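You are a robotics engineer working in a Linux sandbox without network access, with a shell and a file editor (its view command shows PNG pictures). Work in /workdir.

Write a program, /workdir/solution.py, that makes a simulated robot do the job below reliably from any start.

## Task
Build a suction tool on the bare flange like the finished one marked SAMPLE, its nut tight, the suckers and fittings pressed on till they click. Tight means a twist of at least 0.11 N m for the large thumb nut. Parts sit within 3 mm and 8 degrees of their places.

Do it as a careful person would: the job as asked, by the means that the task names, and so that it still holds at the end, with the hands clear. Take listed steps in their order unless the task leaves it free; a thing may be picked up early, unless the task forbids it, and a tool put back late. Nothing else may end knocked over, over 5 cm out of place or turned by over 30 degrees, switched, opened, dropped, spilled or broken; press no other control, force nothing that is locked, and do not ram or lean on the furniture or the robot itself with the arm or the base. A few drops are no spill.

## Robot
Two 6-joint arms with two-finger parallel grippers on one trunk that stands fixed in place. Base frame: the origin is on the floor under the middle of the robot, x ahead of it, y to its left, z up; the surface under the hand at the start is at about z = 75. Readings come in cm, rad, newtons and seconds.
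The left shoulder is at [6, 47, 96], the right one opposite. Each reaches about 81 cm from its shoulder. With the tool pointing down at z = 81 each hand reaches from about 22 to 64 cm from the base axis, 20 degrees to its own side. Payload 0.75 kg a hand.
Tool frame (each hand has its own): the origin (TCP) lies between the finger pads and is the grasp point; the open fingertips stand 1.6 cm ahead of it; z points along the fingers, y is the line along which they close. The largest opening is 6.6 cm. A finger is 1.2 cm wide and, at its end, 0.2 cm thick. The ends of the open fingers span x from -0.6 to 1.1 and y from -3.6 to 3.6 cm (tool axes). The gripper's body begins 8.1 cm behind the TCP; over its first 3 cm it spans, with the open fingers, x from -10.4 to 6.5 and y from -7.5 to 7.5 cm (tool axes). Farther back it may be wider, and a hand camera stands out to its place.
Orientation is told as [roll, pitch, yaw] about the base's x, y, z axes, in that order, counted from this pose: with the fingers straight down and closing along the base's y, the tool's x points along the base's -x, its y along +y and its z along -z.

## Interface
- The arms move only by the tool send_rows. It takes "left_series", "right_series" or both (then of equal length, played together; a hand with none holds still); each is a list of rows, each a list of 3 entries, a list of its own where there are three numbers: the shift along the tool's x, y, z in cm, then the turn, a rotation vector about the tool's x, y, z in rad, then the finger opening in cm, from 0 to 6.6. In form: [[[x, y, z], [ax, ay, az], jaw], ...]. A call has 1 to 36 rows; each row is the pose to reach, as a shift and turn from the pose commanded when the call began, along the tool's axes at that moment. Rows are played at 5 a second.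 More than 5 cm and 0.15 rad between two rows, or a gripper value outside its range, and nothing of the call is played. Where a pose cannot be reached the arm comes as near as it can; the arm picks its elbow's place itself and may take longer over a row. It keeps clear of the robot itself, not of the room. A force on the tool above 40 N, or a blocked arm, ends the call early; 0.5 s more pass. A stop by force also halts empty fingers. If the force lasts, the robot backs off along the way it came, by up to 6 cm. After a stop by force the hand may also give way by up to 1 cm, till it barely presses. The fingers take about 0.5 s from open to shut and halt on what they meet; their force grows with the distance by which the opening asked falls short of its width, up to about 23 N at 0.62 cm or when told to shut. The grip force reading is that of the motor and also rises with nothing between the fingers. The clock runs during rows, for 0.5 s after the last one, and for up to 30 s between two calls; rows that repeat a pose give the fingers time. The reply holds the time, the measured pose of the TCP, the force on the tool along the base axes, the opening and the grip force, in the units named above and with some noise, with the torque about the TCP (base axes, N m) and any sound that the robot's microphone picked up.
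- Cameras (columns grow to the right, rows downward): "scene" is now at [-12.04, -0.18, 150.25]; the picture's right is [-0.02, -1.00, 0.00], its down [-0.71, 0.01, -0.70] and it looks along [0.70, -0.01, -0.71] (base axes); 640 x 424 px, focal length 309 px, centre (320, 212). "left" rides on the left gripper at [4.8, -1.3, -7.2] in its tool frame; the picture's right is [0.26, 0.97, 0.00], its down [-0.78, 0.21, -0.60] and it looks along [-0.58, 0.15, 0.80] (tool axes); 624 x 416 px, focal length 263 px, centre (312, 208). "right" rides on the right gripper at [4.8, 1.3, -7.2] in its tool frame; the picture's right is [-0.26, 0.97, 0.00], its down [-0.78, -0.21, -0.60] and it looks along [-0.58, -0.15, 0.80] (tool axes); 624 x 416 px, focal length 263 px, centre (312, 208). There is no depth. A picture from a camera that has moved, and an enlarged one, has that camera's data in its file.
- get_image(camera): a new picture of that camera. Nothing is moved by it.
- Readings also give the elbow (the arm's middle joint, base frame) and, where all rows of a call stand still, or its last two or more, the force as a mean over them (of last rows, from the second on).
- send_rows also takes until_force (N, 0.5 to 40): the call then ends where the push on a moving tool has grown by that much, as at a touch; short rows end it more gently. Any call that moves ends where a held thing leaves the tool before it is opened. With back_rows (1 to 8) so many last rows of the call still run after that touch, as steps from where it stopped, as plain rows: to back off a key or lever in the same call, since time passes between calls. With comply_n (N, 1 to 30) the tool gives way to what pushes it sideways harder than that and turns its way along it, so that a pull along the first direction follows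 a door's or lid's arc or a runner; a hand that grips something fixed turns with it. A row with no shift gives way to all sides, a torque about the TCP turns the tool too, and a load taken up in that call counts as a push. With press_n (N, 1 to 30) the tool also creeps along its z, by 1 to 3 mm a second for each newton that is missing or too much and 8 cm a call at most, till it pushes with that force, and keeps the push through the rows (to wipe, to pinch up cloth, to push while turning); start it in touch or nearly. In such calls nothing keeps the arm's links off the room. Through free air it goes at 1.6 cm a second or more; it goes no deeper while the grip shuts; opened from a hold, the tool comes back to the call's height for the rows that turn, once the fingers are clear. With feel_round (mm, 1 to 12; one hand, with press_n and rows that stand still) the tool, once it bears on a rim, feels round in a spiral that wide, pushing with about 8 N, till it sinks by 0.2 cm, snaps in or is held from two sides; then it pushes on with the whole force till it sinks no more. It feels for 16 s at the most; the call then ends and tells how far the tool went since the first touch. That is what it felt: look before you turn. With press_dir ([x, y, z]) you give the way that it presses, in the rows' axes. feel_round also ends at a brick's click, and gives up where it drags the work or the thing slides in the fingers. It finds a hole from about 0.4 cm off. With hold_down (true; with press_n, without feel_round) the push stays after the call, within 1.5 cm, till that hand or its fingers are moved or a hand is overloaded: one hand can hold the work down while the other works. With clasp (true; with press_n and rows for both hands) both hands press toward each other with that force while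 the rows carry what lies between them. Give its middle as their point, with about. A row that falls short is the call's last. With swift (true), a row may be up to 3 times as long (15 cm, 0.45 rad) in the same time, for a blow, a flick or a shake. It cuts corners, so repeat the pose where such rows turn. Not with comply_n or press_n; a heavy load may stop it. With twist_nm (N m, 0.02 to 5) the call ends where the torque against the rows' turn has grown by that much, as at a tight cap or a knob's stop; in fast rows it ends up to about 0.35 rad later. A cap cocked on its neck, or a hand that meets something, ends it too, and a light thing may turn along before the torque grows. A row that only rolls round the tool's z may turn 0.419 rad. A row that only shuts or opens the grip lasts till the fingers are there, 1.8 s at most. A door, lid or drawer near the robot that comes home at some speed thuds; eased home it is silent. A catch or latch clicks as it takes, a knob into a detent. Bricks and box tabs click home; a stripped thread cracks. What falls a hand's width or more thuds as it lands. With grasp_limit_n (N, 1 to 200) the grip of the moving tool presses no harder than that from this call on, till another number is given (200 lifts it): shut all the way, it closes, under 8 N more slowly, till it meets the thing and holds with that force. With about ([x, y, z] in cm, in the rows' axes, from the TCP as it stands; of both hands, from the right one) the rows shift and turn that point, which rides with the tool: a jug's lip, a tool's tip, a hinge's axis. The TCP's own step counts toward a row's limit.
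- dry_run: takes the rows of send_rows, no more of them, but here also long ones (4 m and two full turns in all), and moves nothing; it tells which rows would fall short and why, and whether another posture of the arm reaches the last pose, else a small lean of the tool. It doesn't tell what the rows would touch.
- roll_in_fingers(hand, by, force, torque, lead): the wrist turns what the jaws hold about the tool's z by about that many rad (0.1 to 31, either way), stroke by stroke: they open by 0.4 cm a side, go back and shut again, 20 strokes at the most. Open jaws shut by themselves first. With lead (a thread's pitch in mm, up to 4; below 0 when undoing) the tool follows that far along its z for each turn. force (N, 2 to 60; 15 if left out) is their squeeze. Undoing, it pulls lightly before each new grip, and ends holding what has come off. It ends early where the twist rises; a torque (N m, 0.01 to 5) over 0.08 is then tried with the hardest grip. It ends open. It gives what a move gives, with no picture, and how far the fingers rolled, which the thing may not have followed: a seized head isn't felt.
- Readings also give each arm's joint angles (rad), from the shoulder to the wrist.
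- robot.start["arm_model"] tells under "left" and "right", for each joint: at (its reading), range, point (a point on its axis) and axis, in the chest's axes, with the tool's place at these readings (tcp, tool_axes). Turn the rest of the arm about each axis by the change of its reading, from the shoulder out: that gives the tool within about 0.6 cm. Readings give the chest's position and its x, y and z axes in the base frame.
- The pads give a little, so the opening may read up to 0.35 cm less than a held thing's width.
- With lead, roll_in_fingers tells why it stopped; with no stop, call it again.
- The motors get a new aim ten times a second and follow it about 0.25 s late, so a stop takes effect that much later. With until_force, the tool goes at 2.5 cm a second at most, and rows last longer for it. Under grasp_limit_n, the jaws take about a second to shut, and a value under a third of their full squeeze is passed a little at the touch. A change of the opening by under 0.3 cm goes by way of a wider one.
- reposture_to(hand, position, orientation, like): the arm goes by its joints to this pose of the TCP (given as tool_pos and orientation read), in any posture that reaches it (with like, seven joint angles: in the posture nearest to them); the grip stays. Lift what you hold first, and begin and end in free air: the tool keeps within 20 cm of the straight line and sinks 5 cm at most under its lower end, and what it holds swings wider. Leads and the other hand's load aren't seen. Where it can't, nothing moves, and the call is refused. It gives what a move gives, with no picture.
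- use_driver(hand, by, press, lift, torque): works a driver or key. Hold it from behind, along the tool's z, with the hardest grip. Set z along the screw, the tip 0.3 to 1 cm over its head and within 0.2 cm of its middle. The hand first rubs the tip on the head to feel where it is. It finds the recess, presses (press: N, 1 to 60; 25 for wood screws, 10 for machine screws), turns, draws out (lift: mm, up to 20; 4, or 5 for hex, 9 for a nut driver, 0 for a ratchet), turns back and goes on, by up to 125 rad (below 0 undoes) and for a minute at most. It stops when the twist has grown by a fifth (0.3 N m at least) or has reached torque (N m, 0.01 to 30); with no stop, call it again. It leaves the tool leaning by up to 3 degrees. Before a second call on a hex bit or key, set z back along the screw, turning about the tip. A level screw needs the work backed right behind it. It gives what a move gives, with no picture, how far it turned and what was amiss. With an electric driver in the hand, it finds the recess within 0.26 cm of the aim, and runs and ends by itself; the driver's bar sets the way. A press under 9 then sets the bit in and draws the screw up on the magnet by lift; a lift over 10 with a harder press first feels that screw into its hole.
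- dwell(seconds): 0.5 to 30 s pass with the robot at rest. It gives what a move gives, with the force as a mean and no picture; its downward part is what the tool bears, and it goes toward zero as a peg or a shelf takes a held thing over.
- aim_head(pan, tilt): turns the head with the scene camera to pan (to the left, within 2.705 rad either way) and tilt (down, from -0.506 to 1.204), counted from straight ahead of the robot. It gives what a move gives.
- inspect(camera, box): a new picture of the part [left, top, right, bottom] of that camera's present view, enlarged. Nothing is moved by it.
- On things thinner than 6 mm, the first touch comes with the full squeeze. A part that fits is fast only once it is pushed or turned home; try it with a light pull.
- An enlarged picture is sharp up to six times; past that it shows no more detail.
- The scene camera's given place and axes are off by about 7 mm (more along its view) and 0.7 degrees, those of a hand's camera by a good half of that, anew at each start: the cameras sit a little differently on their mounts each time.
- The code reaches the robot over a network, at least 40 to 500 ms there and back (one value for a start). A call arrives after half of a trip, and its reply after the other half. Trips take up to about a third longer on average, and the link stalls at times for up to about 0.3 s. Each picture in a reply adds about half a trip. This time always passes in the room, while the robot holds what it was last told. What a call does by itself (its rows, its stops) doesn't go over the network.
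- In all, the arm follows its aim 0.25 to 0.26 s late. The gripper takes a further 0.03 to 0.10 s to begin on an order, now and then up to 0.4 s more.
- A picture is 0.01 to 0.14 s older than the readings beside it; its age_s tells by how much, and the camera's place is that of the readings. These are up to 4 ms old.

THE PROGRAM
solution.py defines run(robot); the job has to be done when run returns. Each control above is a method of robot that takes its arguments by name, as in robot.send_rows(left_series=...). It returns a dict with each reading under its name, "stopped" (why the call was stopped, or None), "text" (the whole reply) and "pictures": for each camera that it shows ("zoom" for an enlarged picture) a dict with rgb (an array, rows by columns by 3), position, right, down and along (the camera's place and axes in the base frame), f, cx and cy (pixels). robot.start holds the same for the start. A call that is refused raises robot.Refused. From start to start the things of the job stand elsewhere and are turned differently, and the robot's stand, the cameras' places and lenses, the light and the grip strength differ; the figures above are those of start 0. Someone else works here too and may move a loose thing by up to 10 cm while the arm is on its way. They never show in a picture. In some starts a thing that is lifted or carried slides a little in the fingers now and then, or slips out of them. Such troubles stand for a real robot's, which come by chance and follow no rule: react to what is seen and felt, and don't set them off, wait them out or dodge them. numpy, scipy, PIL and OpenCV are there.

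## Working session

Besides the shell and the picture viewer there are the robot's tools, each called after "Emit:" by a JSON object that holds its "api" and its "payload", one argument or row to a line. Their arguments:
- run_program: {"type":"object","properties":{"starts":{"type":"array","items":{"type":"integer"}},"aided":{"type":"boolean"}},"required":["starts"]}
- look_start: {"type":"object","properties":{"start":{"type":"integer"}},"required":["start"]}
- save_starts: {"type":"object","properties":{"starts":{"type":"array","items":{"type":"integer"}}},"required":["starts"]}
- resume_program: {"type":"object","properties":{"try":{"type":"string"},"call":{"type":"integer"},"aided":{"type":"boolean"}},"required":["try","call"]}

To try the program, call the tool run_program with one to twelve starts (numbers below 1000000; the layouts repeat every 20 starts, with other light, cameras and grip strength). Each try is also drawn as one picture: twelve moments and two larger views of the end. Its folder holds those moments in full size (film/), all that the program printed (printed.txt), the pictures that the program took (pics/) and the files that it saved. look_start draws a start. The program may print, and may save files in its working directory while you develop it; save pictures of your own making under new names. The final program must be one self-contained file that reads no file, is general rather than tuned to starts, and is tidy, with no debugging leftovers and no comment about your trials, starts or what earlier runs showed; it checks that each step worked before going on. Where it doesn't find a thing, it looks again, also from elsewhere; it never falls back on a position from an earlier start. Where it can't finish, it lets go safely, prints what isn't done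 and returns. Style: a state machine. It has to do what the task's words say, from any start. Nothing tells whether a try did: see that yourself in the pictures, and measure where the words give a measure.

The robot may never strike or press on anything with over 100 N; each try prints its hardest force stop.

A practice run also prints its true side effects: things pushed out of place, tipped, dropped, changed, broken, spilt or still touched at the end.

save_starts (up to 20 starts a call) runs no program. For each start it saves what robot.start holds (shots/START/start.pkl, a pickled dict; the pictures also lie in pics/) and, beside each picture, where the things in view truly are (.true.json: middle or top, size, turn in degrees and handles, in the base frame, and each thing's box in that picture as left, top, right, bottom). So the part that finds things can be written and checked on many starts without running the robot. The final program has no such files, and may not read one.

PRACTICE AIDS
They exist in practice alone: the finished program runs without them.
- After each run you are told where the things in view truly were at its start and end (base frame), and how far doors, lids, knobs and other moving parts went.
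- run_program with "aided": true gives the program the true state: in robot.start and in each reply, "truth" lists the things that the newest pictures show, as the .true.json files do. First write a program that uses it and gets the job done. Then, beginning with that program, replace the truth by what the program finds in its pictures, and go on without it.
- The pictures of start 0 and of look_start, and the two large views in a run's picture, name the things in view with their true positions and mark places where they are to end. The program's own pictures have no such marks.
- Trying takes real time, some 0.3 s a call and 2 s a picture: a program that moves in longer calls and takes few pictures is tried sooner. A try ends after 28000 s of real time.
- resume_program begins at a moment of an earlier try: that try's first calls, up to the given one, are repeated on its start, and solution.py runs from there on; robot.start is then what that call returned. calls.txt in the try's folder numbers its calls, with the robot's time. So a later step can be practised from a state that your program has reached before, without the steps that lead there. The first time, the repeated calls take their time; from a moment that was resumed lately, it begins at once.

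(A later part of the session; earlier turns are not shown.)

```bash
cd /workdir && cat src/e_hand.py
```

```text
# ---------------------------------------------------------------- the arms

OPEN = 6.6
PICK_SPARE, RELEASE_SPARE = 1.8, 1.1  # how much wider than a part the fingers open


class Setback(Exception):
    """Something did not go as planned."""


def zoom_box(whole, points, margin):
    """The part of a camera's whole view, in its proportions, that holds these points."""
    pixels = whole.project(points)
    scale = whole.focal / norm(points - whole.eye).mean()
    low, high = (pixels.min(0) - margin * scale).clip(0, whole.size), (pixels.max(0) + margin * scale).clip(0, whole.size)
    half = whole.size / 2 * np.clip(((high - low) / whole.size).max(), max(1 / 6, scale / 45), 0.98)
    middle = np.clip((low + high) / 2, half, whole.size - half)
    return np.rint(np.r_[middle - half, middle + half]).astype(int).tolist()


class Hand:
    """One arm: its true pose from the readings, and moves that allow for its soft joints."""

    FRICTION = np.array([3.7, 13, 0, 7.5, 0.8, 1.6, 4.9]) / 1000         # how far a moving joint trails
    GIVE = 1 / np.array([43, 200, np.inf, 227, 35, 37, 10]) / 100        # rad per N cm
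    WRIST = 20.0                                                         # from the wrist's centre to the TCP
    SETTLE = 0.1                                                         # how far it sinks on after a move down
    ROLL = 2.8                                                           # how far the tool rolls either way
    LENGTH, REACH = 60.6, 59.2                                           # shoulder to wrist: straight, and as used

    def __init__(self, robot, side):
        start = robot.start
        self.robot, self.side = robot, side
        self.model = start["arm_model"][side]
        self.tool = rigid(pose(self.model["tcp"], np.array(self.model["tool_axes"]).T))
        self.chest = pose(start["chest position"], np.array(start["chest axes"]).T)
        self.calibrated = False
        self.zero = np.zeros(7)    # what the joints' readings lack
        self.origin = np.zeros(3)  # the shift from the arm's own frame to that of the head camera
        self.sense = np.zeros(7)   # the way that each joint moved last
        self.bias = np.zeros(7)    # how far each joint trails beyond what is known
        self.load = 0.0
        self.width = 0.0           # of what the fingers took last
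        self.jaw = OPEN
        self.clicked = False       # whether the part in hand has clicked home, and not popped out since
        self.read(start)
        self.given_mount = inv(self.reading) @ Picture.given_frame(start["pictures"][side])
        self.mount = self.given_mount
        self.restart_command()

    # kinematics

    def forward(self, joints):
        """The tool pose and the Jacobian at these joint angles."""
        frame, axes, points = self.chest, [], []
        for axis, point, turn in zip(unit(np.array(self.model["axis"])), self.model["point"],
                                     joints - self.model["at"]):
            axes.append(frame[:3, :3] @ axis)
            points.append(apply(frame, point))
            turned = rot(axis * turn)
            frame = frame @ pose(point - turned @ point, turned)
        frame = frame @ self.tool
        return frame, np.hstack([np.cross(axes, frame[:3, 3] - points), axes]).T

    def solve(self, goal, near=None):
        """The joint angles for a tool pose, with the wrist bent the usual way."""
        joints = np.array(self.joints if near is None else near)
        joints[6] += spin(inv(self.forward(joints)[0]) @ goal)
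        weights = np.array([1, 1, 1, 20, 20, 20])
        for _ in range(40):
            frame, jacobian = self.forward(joints)
            miss = weights * np.r_[goal[:3, 3] - frame[:3, 3], rotvec(goal[:3, :3] @ frame[:3, :3].T)]
            if norm(miss) < 1e-3:
                break
            jacobian = weights[:, None] * jacobian
            change = np.linalg.solve(jacobian.T @ jacobian + 0.3 * np.eye(7), jacobian.T @ miss)
            joints += change * min(1, 0.4 / abs(change).max())
            joints[3] = max(joints[3], 0.25)
        if joints[5] < 0:
            joints[4:] = joints[4] + np.pi, -joints[5], joints[6] + np.pi
        return np.r_[joints[:4], wrap(joints[4:])]

    def correction(self, joints, zero):
        """Takes a pose as it is read to the true one, given the joints' zero errors."""
        return self.forward(joints + zero)[0] @ inv(self.forward(joints)[0])

    def shift_origin(self, by):
        self.origin = self.origin + by
        self.chest, self.reading, self.command = (shifted(f, by) for f in (self.chest, self.reading, self.command))

    @property
    def frame(self):
        return self.correction(self.joints, self.zero) @ self.reading

    @property
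    def shoulder(self):
        return apply(self.chest, self.model["point"][1])

    @property
    def home(self):
        """Where the hand waits, out of the other's way and of the head camera's view."""
        return pose([30, 42 * np.sign(self.shoulder[1]), 104], tool_axes(0))

    @property
    def rolled(self):
        return self.joints[6] * np.sign(self.tool[:3, 2] @ self.model["axis"][6])

    def toward(self, point):
        return bearing(point - self.shoulder)

    def strain(self, tools):
        """How awkward these tool poses are for the arm; infinite where it cannot take them."""
        fingers, closing = tools[..., :3, 2], tools[..., :3, 1]
        out = tools[..., :3, 3] - self.WRIST * fingers - self.shoulder
        stretch, out = norm(out), unit(out)
        bend = np.arccos(np.clip(stretch / self.LENGTH, 0, 1))
        forearm = out * np.cos(bend)[..., None] - unit(UP - out * out[..., 2:]) * np.sin(bend)[..., None]
        hinge = unit(np.cross(forearm, fingers))
        swing, flex, roll, lean = (np.arccos((one * other).sum(-1).clip(-1, 1)) for one, other in (
            (unit(np.cross(UP, out)), hinge), (forearm, fingers), (hinge, closing), (-UP, fingers)))
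        possible = ((stretch < self.REACH - 0.4) & (np.arcsin(out[..., 2]) + bend > 0.22) & (swing < 1.3)
                    & (flex > 0.35) & (flex < 2.05) & (roll < self.ROLL) & (lean < 0.9)
                    & (abs(out[..., 1]) < 3.4 * out[..., 0]))
        return np.where(possible, 1.5 * ramp(stretch, 55, 59) ** 2 + (lean / 0.45) ** 2 + (roll / 4) ** 2, np.inf)

    def within_reach(self, goal):
        """The goal, leaning about the fingertips as far as the arm's length asks."""
        tip = apply(goal, FINGERTIP)
        for lean in np.arange(0, 0.9, 0.01):
            leaning = tool_at(tip, rot(-lean * level(self.toward(tip) + np.pi / 2)) @ goal[:3, :3])
            if norm(apply(leaning, -self.WRIST * UP) - self.shoulder) < self.REACH:
                return leaning
        raise Setback("a pose lies out of reach")

    # readings and pictures

    def read(self, reply):
        turn = Rotation.from_euler("xyz", reply[f"{self.side}_orientation"]).as_matrix()
        self.reading = pose(reply[f"{self.side}_tool_pos"] + self.origin, turn @ tool_axes(0))
        self.joints = np.array(reply[f"{self.side}_joint angles"], float)
        self.opening = reply[f"{self.side}_gripper_width"]
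        self.push = reply[f"{self.side}_force"][2]
        self.twist = reply[f"{self.side}_wrist_torque"][2]
        heard = str(reply.get("heard"))
        if "snap" in heard or "pop" in heard:
            self.clicked = heard.rfind("snap") > heard.rfind("pop")

    def look(self, points=None, margin=0.5):
        """A picture from the hand's camera, enlarged about the given points."""
        if points is None:
            reply = self.robot.get_image(camera=self.side)
        else:
            whole = Picture(self.robot.start["pictures"][self.side], self.frame @ self.mount)
            reply = self.robot.inspect(camera=self.side, box=zoom_box(whole, points, margin))
        shot = reply["pictures"][self.side if points is None else "zoom"]
        self.reading = shifted(Picture.given_frame(shot), self.origin) @ inv(self.given_mount)
        frame = self.frame
        return Picture(shot, frame @ self.mount, [(finger_shape(round(self.opening, 2)), frame)])

    # moves

    def lead(self, joints, push=0.0):
        """How far the command has to lie ahead of these joints to bear the arm's weight and to push down."""
        lever = -self.forward(joints)[1][2]
        upper, fore = lever[1] - lever[3], lever[3] - lever[5]
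        sag = np.r_[0, 0.71 * upper + 0.17 * fore, 0, 0.32 * fore, 0.37 * lever[4:]] / 1000
        return self.bias - sag + self.FRICTION * self.sense + self.GIVE * lever * (push - self.load)

    def restart_command(self):
        """Takes the commanded pose from the readings, after the robot has changed it by itself."""
        joints = self.solve(self.reading)
        self.sense, self.bias = np.zeros(7), np.zeros(7)
        self.command = self.forward(joints + self.lead(joints, self.push + self.load))[0]

    def play(self, commands, jaws=None, **options):
        """Sends commanded poses as rows. True if they were all played in full."""
        jaws = [self.jaw] * len(commands) if jaws is None else jaws
        for first in range(0, len(commands), 36):
            rows = []
            for command, jaw in zip(commands[first:first + 36], jaws[first:]):
                change = inv(self.command) @ command
                rows.append([change[:3, 3].tolist(), rotvec(change[:3, :3]).tolist(), float(np.clip(jaw, 0, OPEN))])
            reply = self.robot.send_rows(**{f"{self.side}_series": rows}, **options)
            self.command, self.jaw = command, jaw
            self.read(reply)
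            if reply["stopped"] or "out of reach" in reply["text"]:
                self.restart_command()
                if reply["stopped"]:
                    raise Setback(reply["stopped"])
                return False
        return True

    def follow(self, goals, push=None, rest=1, **options):
        """Leads the tool through true poses: in free air, or in touch and bearing down with this push."""
        joints, commands = self.solve(self.reading), [self.command]
        for goal in goals:
            before, joints = joints, self.solve(goal, joints) - self.zero
            self.sense = np.clip(self.sense + (joints - before) / 0.004, -1, 1)
            commands += between(commands[-1], self.forward(joints + self.lead(joints, push or 0))[0], 4.9, 0.148)
        if self.play(commands[1:] + commands[-1:] * rest, **options) and push is None:
            self.note_bias()

    def note_bias(self):
        joints = self.solve(self.reading)
        self.bias = self.bias + 0.3 * wrap(self.solve(self.command) - joints - self.lead(joints))

    def path(self, start, goal, stride):
        """Poses on the straight way to the goal, with the wrist turning the way that it can."""
        first, last = self.solve(start), self.solve(goal)
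        turns = [self.forward(first + share * (last - first))[0][:3, :3] for share in np.linspace(0, 1, 7)]
        turn = 6 * max(norm(rotvec(one.T @ other)) for one, other in zip(turns, turns[1:]))
        here, there = apply(start, FINGERTIP), apply(goal, FINGERTIP)
        count = int(max(norm(there - here) / stride, turn / 0.135)) + 1
        return [self.within_reach(tool_at(here + share * (there - here),
                                          self.forward(first + share * (last - first))[0][:3, :3]))
                for share in np.arange(1, count + 1) / count]

    def move(self, *corners, stride=3.0, **options):
        goals = [self.frame]
        for corner in corners:
            goals += goals[-1:] + self.path(goals[-1], self.within_reach(corner), stride)
        self.follow(goals[2:], **options)

    def untwist(self):
        """Brings the arm back to its usual posture, high above the bench, if its wrist has turned over."""
        if abs(self.joints[4]) > 2.2 or self.joints[5] < 0:
            self.rise(BENCH + 28 - self.frame[2, 3], stride=2)
            home = shifted(self.home, -self.origin)
            self.read(self.robot.reposture_to(hand=self.side, position=home[:3, 3].tolist(), orientation=[0, 0, 0],
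                                              like=self.solve(self.home, self.model["at"]).tolist()))
            self.restart_command()

    def rise(self, by, stride=1.0, **options):
        self.move(shifted(self.frame, by * UP), stride=stride, **options)

    def relax(self, push=0.0):
        """Takes the strain out of the arm where it stands, but for this push."""
        joints = self.solve(self.reading)
        self.sense = np.zeros(7)
        self.play(between(self.command, self.forward(joints + self.lead(joints, push))[0], 0.8, 0.1))

    def swung(self, point, by, turn=0.0):
        """The command that shifts a point riding with the tool sideways by the wrist, which has little friction."""
        joints = self.solve(self.command)
        frame, jacobian = self.forward(self.joints + self.zero)
        sweep = jacobian[:3, 4:] + np.cross(jacobian[3:, 4:].T, point - frame[:3, 3]).T
        change = np.linalg.solve(np.vstack([sweep[:2], jacobian[5, 4:]]), [by[0], by[1], turn])
        joints[4:] += change / max(1, abs(change).max() / 0.07)
        return self.forward(joints)[0]

    def line_up(self, point, goal, tolerance, touching=False):
        """Nudges the tool till, seen from above, it stands to this point as it would at the goal."""
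        for _ in range(3):
            off = self.frame @ inv(goal)
            here, turn = apply(off, point), -spin(off)
            if norm((point - here)[:2]) < tolerance and abs(turn) < 0.02:
                return
            if self.play([self.swung(here, 0.75 * (point - here), turn)] * 2) and not touching:
                self.note_bias()

    def wiggle(self, point, target, radius, turn):
        """Leads a point round a small circle twice while drawing it toward the target, and rocks the tool by turn."""
        pull = (2.5 * (target - point)).clip(-0.4, 0.4)
        self.play([self.swung(point, pull + radius * level(angle), turn * np.sin(1.5 * angle))
                   for angle in np.arange(16) * np.pi / 4] + [self.command])

    def roll_to(self, angle):
        """Rolls the tool about its z to this angle from the middle of the wrist's range, easing off at the end."""
        by = angle - self.rolled
        turns = np.linspace(0, by, int(abs(by) / 0.41) + 2)[1:]
        turns = np.r_[turns[:-1], by - np.array([0.3, 0.06, 0]) * turns[0]]
        self.play([self.command @ pose(axes=rot(turn * UP)) for turn in turns])

    def mean_twist(self):
        twists = []
        for _ in range(3):
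            self.play([self.command])
            twists.append(self.twist)
        return np.mean(twists)

    def wrist_friction(self):
        """The twist that is read when the empty hand rolls on."""
        twists = []
        for angle in 0.1 * np.arange(4) - self.ROLL:
            self.roll_to(angle)
            twists.append(self.mean_twist())
        return np.mean(twists[1:])

    def set_jaw(self, *openings):
        self.play([self.command] * len(openings), openings)

    @property
    def holds(self):
        return max(self.width - 0.9, 0.3) < self.opening < self.width + 0.4

    def grip(self, kind, width=None):
        self.width = width or kind.width
        self.set_jaw(*(self.width + np.array([0.8, 0.4, 0.0, -0.4])), 0, 0)
        if not self.holds:
            raise Setback(f"the fingers have missed the {kind.name}")
        self.load = kind.weight

    def let_go(self, opening):
        self.load = 0.0
        self.relax()
        self.set_jaw(*np.linspace(self.opening, opening, 3), opening)


def calibrate_camera(hand):
    """Finds where the camera sits on the hand, from the fingers in its picture."""
    picture, fingers, edges = hand.look(), finger_shape(hand.opening), Shape()
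    picture.blockers, edges.points, edges.tangents = [], fingers.points, fingers.tangents
    found = fit([picture], edges, hand.frame, [0.4] * 3 + [0.003] * 3, hand.frame)
    return found.share, inv(found.frame) @ picture.frame


def calibrate_joints(hand, sightings, flange):
    """The joints' zero errors, the camera's remaining offset and the flange's pose that explain the sightings."""
    def unpack(values):
        return np.insert(values[:6], 2, 0), motion(values[6:12]), on_bench(values[12:14], values[14])

    def misses(values):
        zero, offset, frame = unpack(values)
        out = [values[:12] / ([0.017, 0.012, 0.012, 0.04, 0.04, 0.05] + [0.04] * 3 + [0.003] * 3)]
        for joints, reading, seen in sightings:
            miss = inv(frame) @ hand.correction(joints, zero) @ reading @ offset @ hand.mount @ seen
            out += [miss[:3, 3] / 0.05, rotvec(miss[:3, :3]) / 0.003]
        return np.concatenate(out)

    best = least_squares(misses, np.r_[np.zeros(12), flange[:2, 3], bearing(flange[:3, 0])])
    if abs(best.fun).max() > 6:
        raise Setback("the views of the flange disagree")
    return unpack(best.x)
```

```bash
cd /workdir && cat lg.sh tr.py; ./lg.sh 031_start42 118 150 200 | cut -c1-220
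```

```text
#!/bin/bash
# lg.sh run from to : dev log between two calls
awk -v a=$2 -v b=$3 '{if($1=="==")n=$4; else if($2+0>0&&$2==int($2))n=$2; if(n>=a&&n<=b)print}' /workdir/runs/$1/dev.txt | grep -v "lined\|stock" | sed 's/TRUE//g;s/  */ /g' | cut -c1-${4:-200}
import rec,sys,numpy as np
d,a,b,side=sys.argv[1:5]; L=rec.load('runs/'+d)
for i in range(int(a),int(b)+1):
    n,k,r=L[i]
    print(i,n[:4],len(k.get(side+'_series',[])),*[r.get(side+'_'+x,'') for x in('tool_pos','force','gripper_width')],r.get('heard',''),[(t['centre'],t['tilt'],t['yaw']) for t in r.get('truth',[]) if any(w in t['name'] for w in sys.argv[5:])])
 wiggle 121 0.2 [ 0.15 -0.11 0.69] Fz 6.0
 seat 124 held 0.68/74 [0.05 0.07 1.06] [-0.1 -1.1] w1.43 | fl 0.82/156 err [ 0.05 -0. 0.26] [ 0.1 -0.3 0.6] Fz 2.9 sil [32.6, -2.6] z76.2 tilt0 yaw-120.0 fla [35.3, 1.2] z75.0 tilt0 yaw-87.0
== PRESS call 124 t 206.7 real 226 
 seat 127 held 0.71/74 [0.05 0.07 1.06] [-0.2 -1.3] w1.43 | fl 0.81/152 err [ 0.04 0.05 -0.07] [ 0.2 -0.5 0.3] Fz 3.5 sil [32.6, -2.5] z75.9 tilt0 yaw-120.0 fla [35.4, 1.2] z75.0 tilt0 yaw-87.0
 seat 130 held 0.66/74 [0.05 0.07 1.06] [-0.6 -1. ] w1.43 | fl 0.80/151 err [ 0.02 0.04 -0.12] [ 0.6 -0.4 0.3] Fz 8.8 sil [32.6, -2.5] z75.8 tilt0 yaw-120.0 fla [35.4, 1.2] z75.0 tilt0 yaw-87.0
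 seat 133 held 0.72/74 [0.04 0.07 1. ] [-0.3 -0.6] w1.43 | fl 0.80/148 err [ 0.04 0.02 -0.15] [0.3 0.1 0.2] Fz 13.1 sil [32.6, -2.5] z75.8 tilt0 yaw-120.0 fla [35.4, 1.2] z75.0 tilt0 yaw-87.0
 seat 136 held 0.68/77 [0. 0.07 0.84] [ 0.5 -0.4] w1.43 | fl 0.80/147 err [ 0.11 0.03 -0.2 ] [-0.6 0. 0.1] Fz 12.6 sil [32.6, -2.5] z75.8 tilt0 yaw-119.0 fla [35.4, 1.2] z75.0 tilt0 yaw-87.0
 anew 136
 !! 137 {'heard': 'pop'}
 !! 140 {'heard': 'snap'}
 release 140 [ 0.11 0.03 -0.2 ] [-0.6 0. 0.1] Fz -0.8
== PICK call 143 t 228.1 real 251 left red collar cost 0.6 lean 0 head -5 [29.2 9.73 74.98] -> [34.8 1.05 76.57] red collar on the post
 sight 145 red co 0.76/168 [29.08 9.7 74.9 ] [ 0.04 0.05 -60. ] red [29.9, 10.0] z75.0 tilt0 yaw-12.0
 sight 147 red co 0.79/168 [29.06 9.68 74.87] [ 0.08 0.07 -60. ] red [29.9, 10.0] z75.0 tilt0 yaw-12.0
 held 0.78/148 [0.21 0.06 1.24] [-1.1 -0.5] w2.83 Fz -4.9
```

```bash
cd /workdir && ./lg.sh 031_start42 100 118 160 | head -12; sed -n 125,145p runs/031_start42/calls.txt | cut -c1-120; python3 tr.py 031_start42 123 142 right silencer | cut -c1-200
```

```text
== PICK call 100 t 170.2 real 186 left silencer cost 0.3 lean 0 head 33 [33.68 11.49 75. ] -> [31.65 -2.77 75.68] silencer in VENT
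 sight 103 silenc 0.80/81 [33.62 11.45 74.96] [ 0.02 0.01 -15. ] sil [34.5, 11.7] z75.0 tilt0 yaw-170.0
 sight 105 silenc 0.78/83 [33.62 11.44 74.92] [ 0.04 0.04 -15. ] sil [34.5, 11.7] z75.0 tilt0 yaw-170.0
 held 0.79/74 [0.08 0.05 1.04] [-0.5 -0.3] w1.43 Fz -5.1
== SEAT call 110 t 189.4 real 203 left silencer cost 0.0 lean 1 head 92 [33.63 11.61 76.5 ] -> [31.65 -2.77 75.68] silencer in VENT
 seat 113 held 0.77/74 [0.05 0.06 1.06] [ 0.5 -1.1] w1.43 | fl 0.84/245 err [-0.11 0.33 3.43] [-0.9 -0.5 -2.4] Fz 2.2 sil [32.2, -2.6] z79.3 tilt1 yaw-123.0 fla
 seat 116 held 0.72/76 [0.06 0.06 1.06] [-0.2 -1.4] w1.43 | fl 0.88/170 err [-0.11 -0.06 1.44] [ 0.7 0. -0.2] Fz 2.5 sil [32.4, -2.9] z77.3 tilt0 yaw-120.0 fla 
125 209.1 s send_rows
126 209.3 s inspect
127 209.6 s inspect
128 211.4 s send_rows
129 211.6 s inspect
130 211.9 s inspect
131 213.6 s send_rows
132 213.8 s inspect
133 214.1 s inspect
134 215.8 s send_rows
135 216.0 s inspect
136 216.4 s inspect
137 218.1 s send_rows
138 220.2 s send_rows
139 221.3 s send_rows
140 223.7 s send_rows
141 224.5 s send_rows
142 226.4 s send_rows
143 228.1 s send_rows
144 232.6 s send_rows
145 232.8 s inspect
123 insp 0     [([32.6, -2.6, 77.5], 0, -120.0)]
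124 insp 0     [([32.6, -2.6, 77.5], 0, -120.0)]
125 send 0 [31.5, -41.48, 104.25] [0.8, 0.6, -0.2] 2.89  [([32.6, -2.5, 77.2], 0, -120.0)]
126 insp 0     [([32.6, -2.5, 77.2], 0, -120.0)]
127 insp 0     [([32.6, -2.5, 77.2], 0, -120.0)]
128 send 0 [31.5, -41.49, 104.26] [1.4, 0.2, -0.1] 2.89  [([32.6, -2.5, 77.1], 0, -120.0)]
129 insp 0     [([32.6, -2.5, 77.1], 0, -120.0)]
130 insp 0     [([32.6, -2.5, 77.1], 0, -120.0)]
131 send 0 [31.5, -41.49, 104.26] [0.9, 1.3, -0.9] 2.89  [([32.6, -2.5, 77.1], 0, -120.0)]
132 insp 0     [([32.6, -2.5, 77.1], 0, -120.0)]
133 insp 0     [([32.6, -2.5, 77.1], 0, -120.0)]
134 send 0 [31.5, -41.49, 104.27] [0.5, 0.2, -0.5] 2.89  [([32.6, -2.5, 77.1], 0, -119.0)]
135 insp 0     [([32.6, -2.5, 77.1], 0, -119.0)]
136 insp 0     [([32.6, -2.5, 77.1], 0, -119.0)]
137 send 0 [31.5, -41.49, 104.28] [1.6, -0.2, 0.5] 2.89 pop [([32.7, -2.6, 77.1], 0, -119.0)]
138 send 0 [31.5, -41.5, 104.28] [0.7, 1.0, -0.4] 2.89  [([32.6, -2.6, 77.1], 0, -118.0)]
139 send 0 [31.5, -41.5, 104.29] [0.7, 0.3, -0.2] 2.89  [([32.6, -2.6, 77.1], 0, -118.0)]
140 send 0 [31.5, -41.5, 104.29] [0.4, 0.8, -0.7] 2.89 snap [([32.7, -2.7, 77.2], 0, -117.0)]
141 send 0 [31.5, -41.5, 104.29] [0.7, 1.1, -0.1] 2.89  [([32.7, -2.7, 77.2], 1, -117.0)]
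142 send 0 [31.53, -41.52, 104.3] [0.7, 0.4, -0.6] 2.89  [([32.8, -2.7, 77.1], 0, -117.0)]
```

```bash
cd /workdir && ./lg.sh 031_start54 88 110 200; echo; ./lg.sh 031_start54 148 170 200; cat dev.py | head -120
```

```text
 seat 88 held 0.77/108 [ 0.54 -0.02 0.7 ] [7.3 1.1] w1.66 | fl 0.88/201 err [0.13 0.3 1.18] [-0.2 -0.1 -0.1] Fz 2.1 hos [31.6, 5.3] z77.0 tilt1 yaw-117.0 fla [33.8, 1.5] z75.0 tilt0 yaw-101.0
 seat 95 held 0.78/108 [ 0.54 -0.02 0.7 ] [7.4 1.1] w1.66 | fl 0.86/169 err [0.06 0.01 0.4 ] [ 0. 0.1 -0.2] Fz 1.0 hos [31.5, 5.5] z76.2 tilt0 yaw-117.0 fla [33.8, 1.4] z75.0 tilt0 yaw-101.0
== PRESS call 95 t 155.7 real 184 
 seat 98 held 0.81/108 [ 0.54 -0.02 0.71] [7.4 1. ] w1.66 | fl 0.87/132 err [ 0.04 -0.01 0.02] [ 0.3 0.3 -0.2] Fz 4.7 hos [31.5, 5.5] z75.8 tilt0 yaw-117.0 fla [33.8, 1.4] z75.0 tilt0 yaw-101.0
 anew 98
 !! 102 {'heard': 'snap'}
 release 102 [ 0.04 -0.01 0.02] [ 0.3 0.3 -0.2] Fz -0.5
 !! 104 {'heard': 'pop'}
== CHECK call 105 t 168.9 real 199 
 sight 106 flange 0.75/295 [34.04 0.86 75.09] [ 0.19 0.04 -102. ] fla [33.8, 1.5] z75.0 tilt0 yaw-102.0
 onflange hose fitting 0.77/141 0.75/141 [-0.02 -0.03 0.07] [0.4 0.12 0. ]
== PICK call 106 t 168.9 real 200 left hose fitting cost -0.5 lean 0 head 1 [31.84 5.03 75.88] -> [31.84 5.03 75.88] hose fitting in AIR IN
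 sight 109 hose f 0.76/131 [31.92 5.1 75.87] [ 0.18 -0.32 -57. ] hos [31.6, 5.7] z75.9 tilt0 yaw-116.0

 seat 148 held 0.78/72 [ 0.16 -0.03 0.97] [-0.1 0.3] w1.40 | fl 0.88/192 err [ 0.04 -0.01 -0.06] [-0.8 0.3 -0.3] Fz 4.6 sil [30.0, -1.5] z75.8 tilt0 yaw127.0 fla [33.7, 1.4] z75.0 tilt0 yaw-102.0
 seat 151 held 0.70/77 [ 0.16 -0.03 0.97] [-1.3 0.4] w1.40 | fl 0.88/192 err [ 0. -0.01 -0.05] [ 0.4 0.4 -0.3] Fz 9.0 sil [30.0, -1.5] z75.8 tilt0 yaw127.0 fla [33.7, 1.4] z75.0 tilt0 yaw-102.0
 seat 154 held 0.78/76 [ 0.16 -0.03 0.96] [-1.7 0.3] w1.40 | fl 0.87/192 err [-0.01 -0.01 -0.05] [ 0.7 0.4 -0.3] Fz 13.8 sil [30.0, -1.5] z75.8 tilt0 yaw127.0 fla [33.7, 1.4] z75.0 tilt0 yaw-102.0
 seat 157 held 0.78/75 [ 0.16 -0.03 0.95] [-1.7 0.2] w1.40 | fl 0.88/192 err [-0.01 -0.01 -0.05] [ 0.6 0.4 -0.3] Fz 16.7 sil [30.0, -1.5] z75.8 tilt0 yaw127.0 fla [33.7, 1.4] z75.0 tilt0 yaw-102.0
 seat 160 held 0.70/79 [ 0.13 -0.04 0.8 ] [-1.2 0. ] w1.40 | fl 0.88/172 err [ 0.04 -0.01 -0.08] [ 0. 0.3 -0.4] Fz 17.1 sil [30.0, -1.5] z75.8 tilt0 yaw127.0 fla [33.7, 1.4] z75.0 tilt0 yaw-102.0
 anew 160
 !! 164 {'heard': 'pop'}
 !! 165 {'heard': 'snap'}
 release 165 [ 0.02 -0.05 -0.23] [ 0. 0.4 -0.4] Fz 9.4
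== PICK call 168 t 255.0 real 305 left red collar cost 0.6 lean 0 head 28 [51.85 22.17 74.98] -> [33.92 0.89 76.54] red collar on the post
"""dev harness: logging, checkpoints and resume around core.py"""
import sys,os,time,pickle,traceback,io,json,builtins,shutil
import numpy as np,cv2
cv2.setNumThreads(1)
import core
from core import *
from rec import Rec
import rec
np.set_printoptions(precision=2,suppress=True,linewidth=200)
LOG=open('dev.txt','w'); N=[0]; LAST={}; TRUTH=[]; T0=time.time(); PICS=[0]
MUTE=[0]; RNG=np.random.default_rng()
def log(*a): print(*[round(float(x),2) if isinstance(x,(float,np.floating)) else x for x in a],file=LOG,flush=True)
NAMES={'flange':'flange','hose fitting':'hose','silencer':'silencer','red collar':'collar','black cross arm':'black cross','white cross arm':'white cross','thumb nut':'nut','sucker':'sucker'}
def tr(name,near=None):
    ts=[t for t in TRUTH if NAMES[name] in t['name']]
    if not ts: return ''
    t=min(ts,key=lambda t:0 if near is None else norm(np.array(t['centre'])-near))
    return 'TRUE %s %s z%.1f tilt%s yaw%s'%(name[:3],t['centre'][:2],t['foot_top_z'][0],t['tilt'],t['yaw'])
class R(Rec):
    def __getattr__(s,name):
        g=Rec.__getattr__(s,name)
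        def f(**kw):
            N[0]+=1
            if time.time()-T0>5000: raise RuntimeError('dev time limit')
            r=g(**kw)
            if 'clock' in r: LAST.update(r)
            if 'snap' in str(r.get('heard')) and RNG.random()<MUTE[0]: r=dict(r,heard=None); log('PRINT',N[0],'MUTED')
            if r.get('truth'): TRUTH[:]=r['truth']
            if r.get('pictures'): PICS[0]+=1
            x={k:v for k,v in r.items() if not k.startswith(('left_','right_','chest','head','text','truth','pictures','clock','taken','stops so','stopped in')) and 'allow a turn' not in k and v}
            if x and name=='send_rows': log('      !!',N[0],str(x)[:300])
            return r
        return f
SHARED={f'{n}':v for n,v in vars(core).items() if isinstance(v,Kind)}
SHARED.update({f'step{i}':s for i,s in enumerate(STEPS)}); SHARED.update({n+'shape':v.shape for n,v in list(SHARED.items()) if isinstance(v,Kind)})
class P(pickle.Pickler):
    def persistent_id(s,o):
        if isinstance(o,Rec): return 'robot'
        if isinstance(o,Relief): return ('relief',cv2.imencode('.png',np.uint8(o.layers[...,0].clip(0)*5))[1].tobytes())
        if isinstance(o,(Kind,Step,Shape)): return next((n for n,v in SHARED.items() if v is o),None)
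def load_job(path,robot=None):
    class U(pickle.Unpickler):
        def persistent_load(s,i):
            if i=='robot': return robot
            if i[0]=='relief': return Relief(heights=np.float32(cv2.imdecode(np.frombuffer(i[1],np.uint8),0))/5)
            return SHARED[i]
    return U(open(path,'rb')).load()
def hook(cls,name,before=None,after=None):
    if not hasattr(cls,name): return
    f=getattr(cls,name)
    def g(*a,**k):
        if before: before(*a,**k)
        r=f(*a,**k)
        if after: after(r,*a,**k)
        return r
    setattr(cls,name,g)
SH=[]
def shares():
    s=' '.join('%.2f/%d'%x for x in SH[-4:]); SH.clear(); return s
hook(core,'fit',after=lambda r,*a,**k:SH.append((r.share,r.seen)))
def enter_state(name):
    def f(j):
        os.makedirs('ck',exist_ok=True); P(open(f'ck/{N[0]}_{name}.pkl','wb')).dump(j)
        t=j.transfer; x=''
        if name in('pick','seat','put_down','tip_back'):
            tool=(t.start if name=='pick' else t.end)@t.grasp
            x='%s %s cost %.1f lean %.0f head %.0f %s -> %s %s'%(t.hand.side,t.thing.kind.name,t.cost,np.degrees(np.arccos(-tool[2,2].clip(-1,1))),np.degrees(wrap(bearing(-tool[:3,0])-t.hand.toward(tool[:3,3]))),t.start[:3,3],t.end[:3,3],t.step.name if t.step else '')
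        if name!='plan': log('==',name.upper(),'call',N[0],'t',LAST.get('clock'),'real',int(time.time()-T0),x)
    return f
for s in State:
    if s is not State.END: hook(Job,s.name.lower(),before=enter_state(s.name.lower()))
def deg(f): return np.degrees(np.r_[f[:2,2],bearing(f[:3,0])])
hook(Bench,'take_stock',after=lambda r,b,s:(SH.clear(),log('  stock',b.sample is not None,[(t.kind.name[:5],t.position[:2].round(1).tolist())+((int(np.degrees(tilt(t.frame))),) if tilt(t.frame)>.1 else ()) for t in [b.flange]+b.loose if t])))
hook(core,'calibrate_joints',after=lambda r,*a:log('  cal',shares(),np.degrees(r[0]),r[2][:2,3]))
hook(Hand,'shift_origin',before=lambda h,by:log('  origin',by,tr('flange')))
for cls in (Job,getattr(core,'Worker',None)):
  if cls is None or (cls is Job and hasattr(core,'Worker')): continue
  hook(cls,'sight',after=lambda r,j,t,s,*a,**k:log('  sight',N[0],t.kind.name[:6],shares(),t.position,deg(t.frame),tr(t.kind.name,t.position)) if not j.holding else None)
  def held(r,j):
    g=inv(j.transfer.grasp); k=j.transfer.thing.kind
    j._h='held %s %s %s w%.2f'%(shares(),apply(g,k.grip*UP),np.degrees(g[:2,2]).round(1),j.hand.opening)
  hook(cls,'sight_held',after=held)
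  def err(j):
    d=inv(j.transfer.end)@j.held_frame
    return d[:3,3],deg(d).round(1)
  hook(cls,'sight_seat',after=lambda r,j,*a,**k:log("  seat",N[0],j._h,'| fl',shares(),'err',*err(j),'Fz',j.hand.push,tr(j.transfer.thing.kind.name,j.held_frame[:3,3]),tr('flange')))
  hook(cls,'release',before=lambda j:log('  release',N[0],*err(j),'Fz',j.hand.push))
  hook(cls,'nut_height',after=lambda r,j,*a:log('  nut',N[0],shares(),r,tr('thumb nut'),tr('flange')))
  hook(cls,'find_on_flange',after=lambda r,j,s,*a:log('  onflange',s.kind.name,shares(),(inv(j.bench.flange.frame@s.seat)@r.frame)[:3,3],deg(inv(j.bench.flange.frame@s.seat)@r.frame)))
hook(Job,'holds_fast',after=lambda r,j:log('PRINT',N[0],'pull test',r))
hook(Job,'grip_higher',before=lambda j:log('    anew',N[0]))
hook(Job,'pick',after=lambda r,j:log('  ',j._h,'Fz',j.hand.push))
hook(Hand,'wiggle',before=lambda h,p,g,r,t:log('    wiggle',N[0],r,p-g,'Fz',h.push))
hook(Hand,"line_up",after=lambda r,h,p,g,*a:log('    lined',N[0],apply(h.frame@inv(g),p)-p))
TW=[]
hook(Hand,'roll_to',after=lambda r,h,by:TW.append('%.1f:%.2f'%(h.rolled,h.twist)) if h.jaw==0 else None)
hook(Hand,'mean_twist',after=lambda r,h:TW.append('[%.2f]'%r))
hook(Job,'nip_nut',after=lambda r,j,*a:(log('    nip',N[0],r,'Fz',j.hand.push,'w',j.hand.opening,*TW),TW.clear()))
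hook(Job,'run_nut_down',after=lambda r,j,*a:(log('    stroke',N[0],r,'Fz',j.hand.push,'w',j.hand.opening,*TW),TW.clear()))
hook(Job,'examine',after=lambda r,j:log('PRINT',N[0],'examined',r.name,j.suspect.middle[:2],'t%.0f'%np.degrees(tilt(j.suspect.frame)),np.sort(np.array(SH)[-len(SH)//2*2:,0].reshape(-1,2).mean(1))[::-1][:3] if len(SH)%2==0 else '',SH.clear() or tr(j.suspect.kind.name,j.suspect.middle)))
def pr(*a): log('PRINT',N[0],*a,shares())
core.PATIENCE=80
core.print=pr
def run(robot):
    shutil.copy('/workdir/core.py','core_used.txt')
    now=robot.start; robot=R(robot)
    try:
        if now.get('clock',1)>0:
            import resume
            return resume.go(robot,now)
        n=int(os.getcwd().split('start')[-1])
        if n>=930000:
            import scen; scen.over(robot,n)
        elif n>=920000:
            import scen; scen.fallen(robot,n)
        elif n>=910000:
            import scen; MUTE[0]=.3; scen.topple(robot,n)
        elif n>=900000:
            import scen; scen.go(robot,n)
        else: core.run(robot)
```

```bash
cd /workdir && python3 tr.py 031_start54 95 122 left hose | grep -v insp | cut -c1-200; echo; python3 tr.py 031_start54 143 168 left silencer | grep -v insp| cut -c1-200; echo;  python3 tr.py 031_start42 119 143 left silencer | grep -v insp| cut -c1-200; grep -c "pop" runs/02[5-9]_*/dev.txt runs/03*/dev.txt | grep -v ":0"
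```

```text
96 send 0 [29.95, 42.97, 104.43] [1.3, -0.7, -1.0] 1.91  [([31.5, 5.5, 77.1], 0, -117.0)]
99 send 0 [29.95, 42.97, 104.44] [0.2, -0.1, -0.6] 1.91  [([31.5, 5.5, 77.1], 0, -117.0)]
100 send 0 [29.95, 42.97, 104.44] [-0.2, -0.2, -0.1] 1.91  [([31.5, 5.5, 77.0], 0, -117.0)]
101 send 0 [29.95, 42.97, 104.45] [0.4, -1.1, 0.6] 1.91  [([31.5, 5.5, 77.0], 0, -117.0)]
102 send 0 [29.95, 42.97, 104.45] [0.5, -0.5, -1.2] 1.91 snap [([31.6, 5.6, 77.1], 2, -116.0)]
103 send 0 [29.95, 42.97, 104.46] [0.6, -0.7, -1.2] 1.91  [([31.6, 5.6, 77.1], 2, -116.0)]
104 send 0 [29.95, 42.98, 104.46] [0.7, -1.1, 0.6] 1.91 pop [([31.6, 5.7, 77.2], 0, -116.0)]
105 send 0 [29.95, 42.98, 104.47] [1.1, -0.7, -0.7] 1.91  [([31.6, 5.7, 77.2], 0, -116.0)]
107 send 0 [29.95, 42.98, 104.48] [-0.7, 0.4, 0.1] 1.91  [([31.6, 5.7, 77.2], 0, -116.0)]
108 send 20 [31.99, 5.7, 83.73] [-5.8, 7.3, 0.3] 3.6  [([31.6, 5.7, 77.2], 0, -116.0)]
110 send 3 [31.95, 5.82, 80.99] [-0.7, 0.2, 2.8] 3.6  [([31.6, 5.7, 77.2], 0, -116.0)]
112 send 3 [31.93, 5.78, 79.68] [-0.7, 1.3, 2.9] 3.6  [([31.6, 5.7, 77.2], 0, -116.0)]
113 send 3 [31.88, 5.82, 78.82] [-2.4, 5.1, 2.1] 3.6  [([31.6, 5.7, 77.2], 0, -116.0)]
114 send 6 [31.9, 5.77, 78.74] [-2.6, 4.5, 1.2] 1.66  [([31.6, 5.6, 77.2], 0, -116.0)]
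117 send 4 [31.9, 5.75, 78.59] [-4.2, 7.7, 5.6] 1.66 snap [([31.6, 5.6, 77.1], 0, -116.0)]
118 send 2 [31.9, 5.74, 78.59] [-1.0, 1.7, -2.7] 1.66  [([31.6, 5.6, 77.1], 0, -116.0)]
119 send 4 [31.91, 5.73, 78.61] [-1.3, 2.5, -1.1] 2.92  [([31.6, 5.6, 77.1], 0, -116.0)]
120 send 5 [31.94, 5.68, 81.42] [0.3, 0.0, -4.4] 2.92  [([31.6, 5.6, 77.1], 0, -116.0)]
121 send 19 [29.46, 42.6, 104.13] [-0.8, -1.1, -4.8] 2.92  [([31.6, 5.6, 77.1], 0, -116.0)]
122 send 0 [29.52, 42.62, 104.25] [0.1, -1.2, -2.4] 2.92  [([31.6, 5.6, 77.1], 0, -116.0)]

143 send 0 [29.62, 42.66, 104.52] [0.7, -1.1, -0.1] 2.92  [([30.0, -1.6, 77.5], 1, 127.0)]
146 send 0 [29.62, 42.66, 104.53] [1.1, -1.1, -0.7] 2.92  [([30.0, -1.5, 77.2], 1, 127.0)]
149 send 0 [29.63, 42.67, 104.54] [0.2, -1.5, -0.1] 2.92  [([30.0, -1.5, 77.1], 0, 127.0)]
152 send 0 [29.63, 42.67, 104.55] [0.0, -1.0, 0.0] 2.92  [([30.0, -1.5, 77.1], 0, 127.0)]
155 send 0 [29.63, 42.67, 104.55] [0.9, -0.2, -0.2] 2.92  [([30.0, -1.5, 77.1], 0, 127.0)]
158 send 0 [29.65, 42.68, 104.58] [0.6, -0.5, -0.2] 2.92  [([30.0, -1.5, 77.1], 0, 127.0)]
161 send 0 [29.65, 42.68, 104.58] [1.9, -1.8, 0.3] 2.92  [([30.0, -1.5, 77.1], 0, 127.0)]
162 send 0 [29.65, 42.68, 104.59] [1.6, -0.6, 0.0] 2.92  [([30.0, -1.5, 77.1], 0, 127.0)]
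163 send 0 [29.65, 42.68, 104.59] [-0.3, -1.2, 0.0] 2.92  [([30.0, -1.5, 77.1], 0, 127.0)]
164 send 0 [29.65, 42.68, 104.6] [1.3, -1.1, -0.9] 2.92 pop [([30.0, -1.5, 77.2], 0, 127.0)]
165 send 0 [29.65, 42.69, 104.6] [-0.5, -0.1, -0.5] 2.92 snap [([30.0, -1.5, 77.1], 0, 127.0)]
166 send 0 [29.65, 42.69, 104.6] [0.6, -1.1, -0.1] 2.92  [([30.0, -1.5, 77.1], 0, 127.0)]
167 send 0 [29.65, 42.69, 104.61] [0.8, -1.7, -0.6] 2.92  [([30.0, -1.5, 77.1], 0, 127.0)]
168 send 0 [29.65, 42.69, 104.61] [0.3, -0.3, 0.1] 2.92  [([30.0, -1.5, 77.1], 0, 127.0)]

119 send 2 [33.1, -1.62, 79.98] [0.3, -0.5, 1.9] 1.43  [([32.6, -2.8, 78.4], 0, -120.0)]
120 send 5 [33.18, -1.69, 79.53] [-1.0, 1.5, 6.4] 1.43  [([32.7, -2.9, 77.9], 1, -120.0)]
121 send 2 [33.18, -1.69, 79.53] [-0.7, 2.5, 6.0] 1.43  [([32.7, -2.9, 77.9], 1, -120.0)]
122 send 17 [33.05, -1.41, 79.13] [-4.9, 6.5, 2.9] 1.43  [([32.5, -2.5, 77.5], 0, -120.0)]
125 send 5 [33.07, -1.43, 78.83] [-5.1, 6.1, 3.5] 1.43  [([32.6, -2.5, 77.2], 0, -120.0)]
128 send 4 [33.09, -1.4, 78.76] [-4.7, 6.5, 8.8] 1.43  [([32.6, -2.5, 77.1], 0, -120.0)]
131 send 4 [33.1, -1.39, 78.67] [-2.8, 2.7, 13.1] 1.43  [([32.6, -2.5, 77.1], 0, -120.0)]
134 send 4 [33.09, -1.39, 78.47] [-4.1, 6.0, 12.6] 1.43  [([32.6, -2.5, 77.1], 0, -119.0)]
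137 send 4 [33.14, -1.47, 78.49] [-0.1, -0.3, -0.4] 1.43 pop [([32.7, -2.6, 77.1], 0, -119.0)]
138 send 4 [33.21, -1.59, 78.76] [-4.0, 7.6, 0.5] 1.97  [([32.6, -2.6, 77.1], 0, -118.0)]
139 send 2 [33.29, -1.58, 79.04] [-1.7, 2.0, -3.8] 1.97  [([32.6, -2.6, 77.1], 0, -118.0)]
140 send 6 [33.27, -1.56, 79.18] [-3.8, 7.0, -0.8] 1.24 snap [([32.7, -2.7, 77.2], 0, -117.0)]
141 send 1 [33.29, -1.58, 79.19] [-2.4, 3.5, 0.1] 1.24  [([32.7, -2.7, 77.2], 1, -117.0)]
142 send 4 [33.39, -1.78, 79.41] [0.9, -1.8, -1.3] 2.48  [([32.8, -2.7, 77.1], 0, -117.0)]
143 send 5 [33.4, -1.72, 82.27] [-0.1, -0.4, -4.1] 2.48  [([32.8, -2.7, 77.1], 0, -117.0)]
runs/031_start42/dev.txt:1
runs/031_start54/dev.txt:2
```

```bash
cd /workdir && ./lg.sh 031_start51 44 90 210; echo; ./lg.sh 031_start56 525 575 210
```

```text
== SEAT call 44 t 82.6 real 92 right hose fitting cost 1.2 lean 15 head -12 [ 33.23 -15.06 76.69] -> [32.41 9.52 75.74] hose fitting in AIR IN
 seat 47 held 0.78/107 [ 0.25 -0.01 1.22] [-14.6 -0.3] w1.62 | fl 0.87/205 err [0.08 0.17 4.02] [-0.7 -0.5 -0.5] Fz 2.7 hos [31.9, 8.3] z79.8 tilt0 yaw-125.0 fla [28.9, 4.8] z75.0 tilt0 yaw-173.0
 seat 50 held 0.76/107 [0.25 0. 1.21] [-14.5 -0.5] w1.62 | fl 0.78/204 err [0.01 0.13 1.21] [-0. -0.1 0.2] Fz 3.4 hos [31.9, 8.2] z77.1 tilt0 yaw-124.0 fla [28.9, 4.8] z75.0 tilt0 yaw-173.0
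 wiggle 55 0.2 [ 0.07 -0.03 0.59] Fz 2.8
PRINT 57 SEAT: the hose fitting cannot be made out in the fingers 0.40/107 0.40/107 0.40/107
== RECOVER call 57 t 101.1 real 119 
== SURVEY call 58 t 103.7 real 122 
== SEAT call 67 t 109.4 real 136 right hose fitting cost 1.1 lean 15 head -14 [ 35.4 -24.01 80.01] -> [32.1 8.84 75.74] hose fitting in AIR IN
 seat 70 held 0.80/107 [ 0.26 -0. 1.22] [-14.7 -0.3] w1.62 | fl 0.88/197 err [0.13 0.01 4.08] [-0.3 -0.2 -0.7] Fz 2.7 hos [31.8, 7.6] z79.9 tilt0 yaw-126.0 fla [28.5, 4.2] z75.0 tilt0 yaw-174.0
 seat 73 held 0.81/107 [ 0.27 -0. 1.21] [-14.6 -0.4] w1.62 | fl 0.80/206 err [0.12 0.01 1.47] [-0. 0.1 -0.1] Fz 2.4 hos [31.8, 7.6] z77.3 tilt0 yaw-126.0 fla [28.5, 4.2] z75.0 tilt0 yaw-174.0
 seat 78 held 0.48/107 0.49/109 0.49/111 [ 0.31 -0. 1.15] [-15.7 -0.1] w1.62 | fl 0.71/198 err [-0.02 -0.03 0.48] [0.7 0.6 0.3] Fz 1.3 hos [31.7, 7.5] z76.3 tilt1 yaw-125.0 fla [28.5, 4.2] z75.0 tilt0 yaw-175.0
== PRESS call 78 t 125.1 real 157 
 !! 79 {'heard': 'snap'}
 release 79 [-0.11 0. -0.07] [0.8 0.5 0.4] Fz 3.9
== PICK call 82 t 132.9 real 164 right silencer cost 1.1 lean 0 head -9 [ 42.44 -29.95 75. ] -> [24.93 7.96 75.77] silencer in VENT
 sight 84 silenc 0.74/81 [ 42.53 -29.77 74.95] [ 0.03 -0.02 15. ] sil [41.9, -31.1] z75.0 tilt0 yaw-115.0
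 sight 86 silenc 0.72/81 [ 42.56 -29.77 74.9 ] [ 0.05 -0.03 15. ] sil [41.9, -31.1] z75.0 tilt0 yaw-115.0
 held 0.78/51 [0.23 0.01 1.31] [-0.8 0.3] w1.22 Fz -4.3

 sight 525 sucker 0.92/89 [47.06 14.35 74.88] [ -0.16 -0.07 -44.82] suc [46.1, 15.4] z75.0 tilt0 yaw-56.0
 held 0.87/79 [0.21 0.04 0.92] [ 0.2 -0.1] w2.41 Fz -3.5
== SEAT call 531 t 778.5 real 962 left sucker cost -0.3 lean 2 head -44 [46.82 14.57 76.45] -> [39.26 7.86 81.48] second sucker on the white arm
 seat 534 held 0.89/79 [0.22 0.04 0.91] [-0. -0.3] w2.41 | fl 0.69/590 0.67/154 err [ 0.11 -0.18 3.62] [-0.1 -2.4 0.2] Fz -0.6 suc [38.2, 8.9] z85.0 tilt2 yaw-105.0 fla [36.7, 3.6] z75.0 tilt0 yaw162.0
 seat 537 held 0.88/79 [0.24 0.04 0.88] [-0.2 -0.3] w2.41 | fl 0.68/481 0.62/82 err [ 0.12 -0.08 1.37] [ 0.3 0.1 -0.5] Fz -0.2 suc [38.4, 8.8] z82.7 tilt0 yaw-106.0 fla [36.7, 3.6] z75.0 tilt0 yaw162.0
 seat 543 held 0.85/71 [0.15 0.05 0.83] [ 6.2 -0.4] w2.41 | fl 0.70/405 0.91/59 err [-0.04 0.03 0.45] [-5.1 0.5 -1.8] Fz 4.8 suc [38.3, 9.2] z81.7 tilt6 yaw-108.0 fla [36.7, 3.6] z75.0 tilt0 yaw162.0
== PRESS call 543 t 792.0 real 1013 
 seat 549 held 0.88/68 [0.1 0.04 0.73] [ 5. -0.6] w2.27 | fl 0.72/413 0.93/51 err [0.01 0.04 0.35] [-4.1 0.9 1.1] Fz 5.4 suc [38.4, 9.1] z81.5 tilt5 yaw-115.0 fla [36.7, 3.6] z75.0 tilt0 yaw162.0
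 seat 555 held 0.83/50 [0.13 0.04 0.47] [14.9 -0.9] w2.21 | fl 0.79/356 0.92/47 err [-0.01 0.06 0.16] [-13.7 1.1 0.9] Fz 10.5 suc [38.4, 9.3] z81.0 tilt17 yaw-115.0 fla [36.7, 3.6] z75.0 tilt0 yaw162.0
PRINT 555 PRESS: the sucker does not click home 
== RECOVER call 555 t 804.5 real 1072 
== SURVEY call 556 t 807.7 real 1083 
== SEAT call 565 t 813.3 real 1122 left sucker cost 0.0 lean 15 head -40 [36.11 24.31 81.14] -> [37.34 16.67 81.29] second sucker on the white arm
 seat 568 held 0.83/49 [0.08 0.03 0.55] [15.2 -1.3] w2.21 | fl 0.70/403 0.71/201 err [-0.16 -0.41 3.09] [-0.8 -0.5 1.4] Fz 0.9 suc [36.1, 18.0] z84.6 tilt4 yaw-106.0 fla [37.1, 12.1] z75.0 tilt0 yaw-173.0
 seat 571 held 0.87/49 [0.08 0.03 0.56] [15.7 -1.7] w2.21 | fl 0.69/392 0.70/205 err [-0.03 -0.23 1.43] [-0.8 -0.4 0.2] Fz 0.5 suc [36.3, 17.9] z83.0 tilt5 yaw-107.0 fla [37.1, 12.1] z75.0 tilt0 yaw-173.0
```

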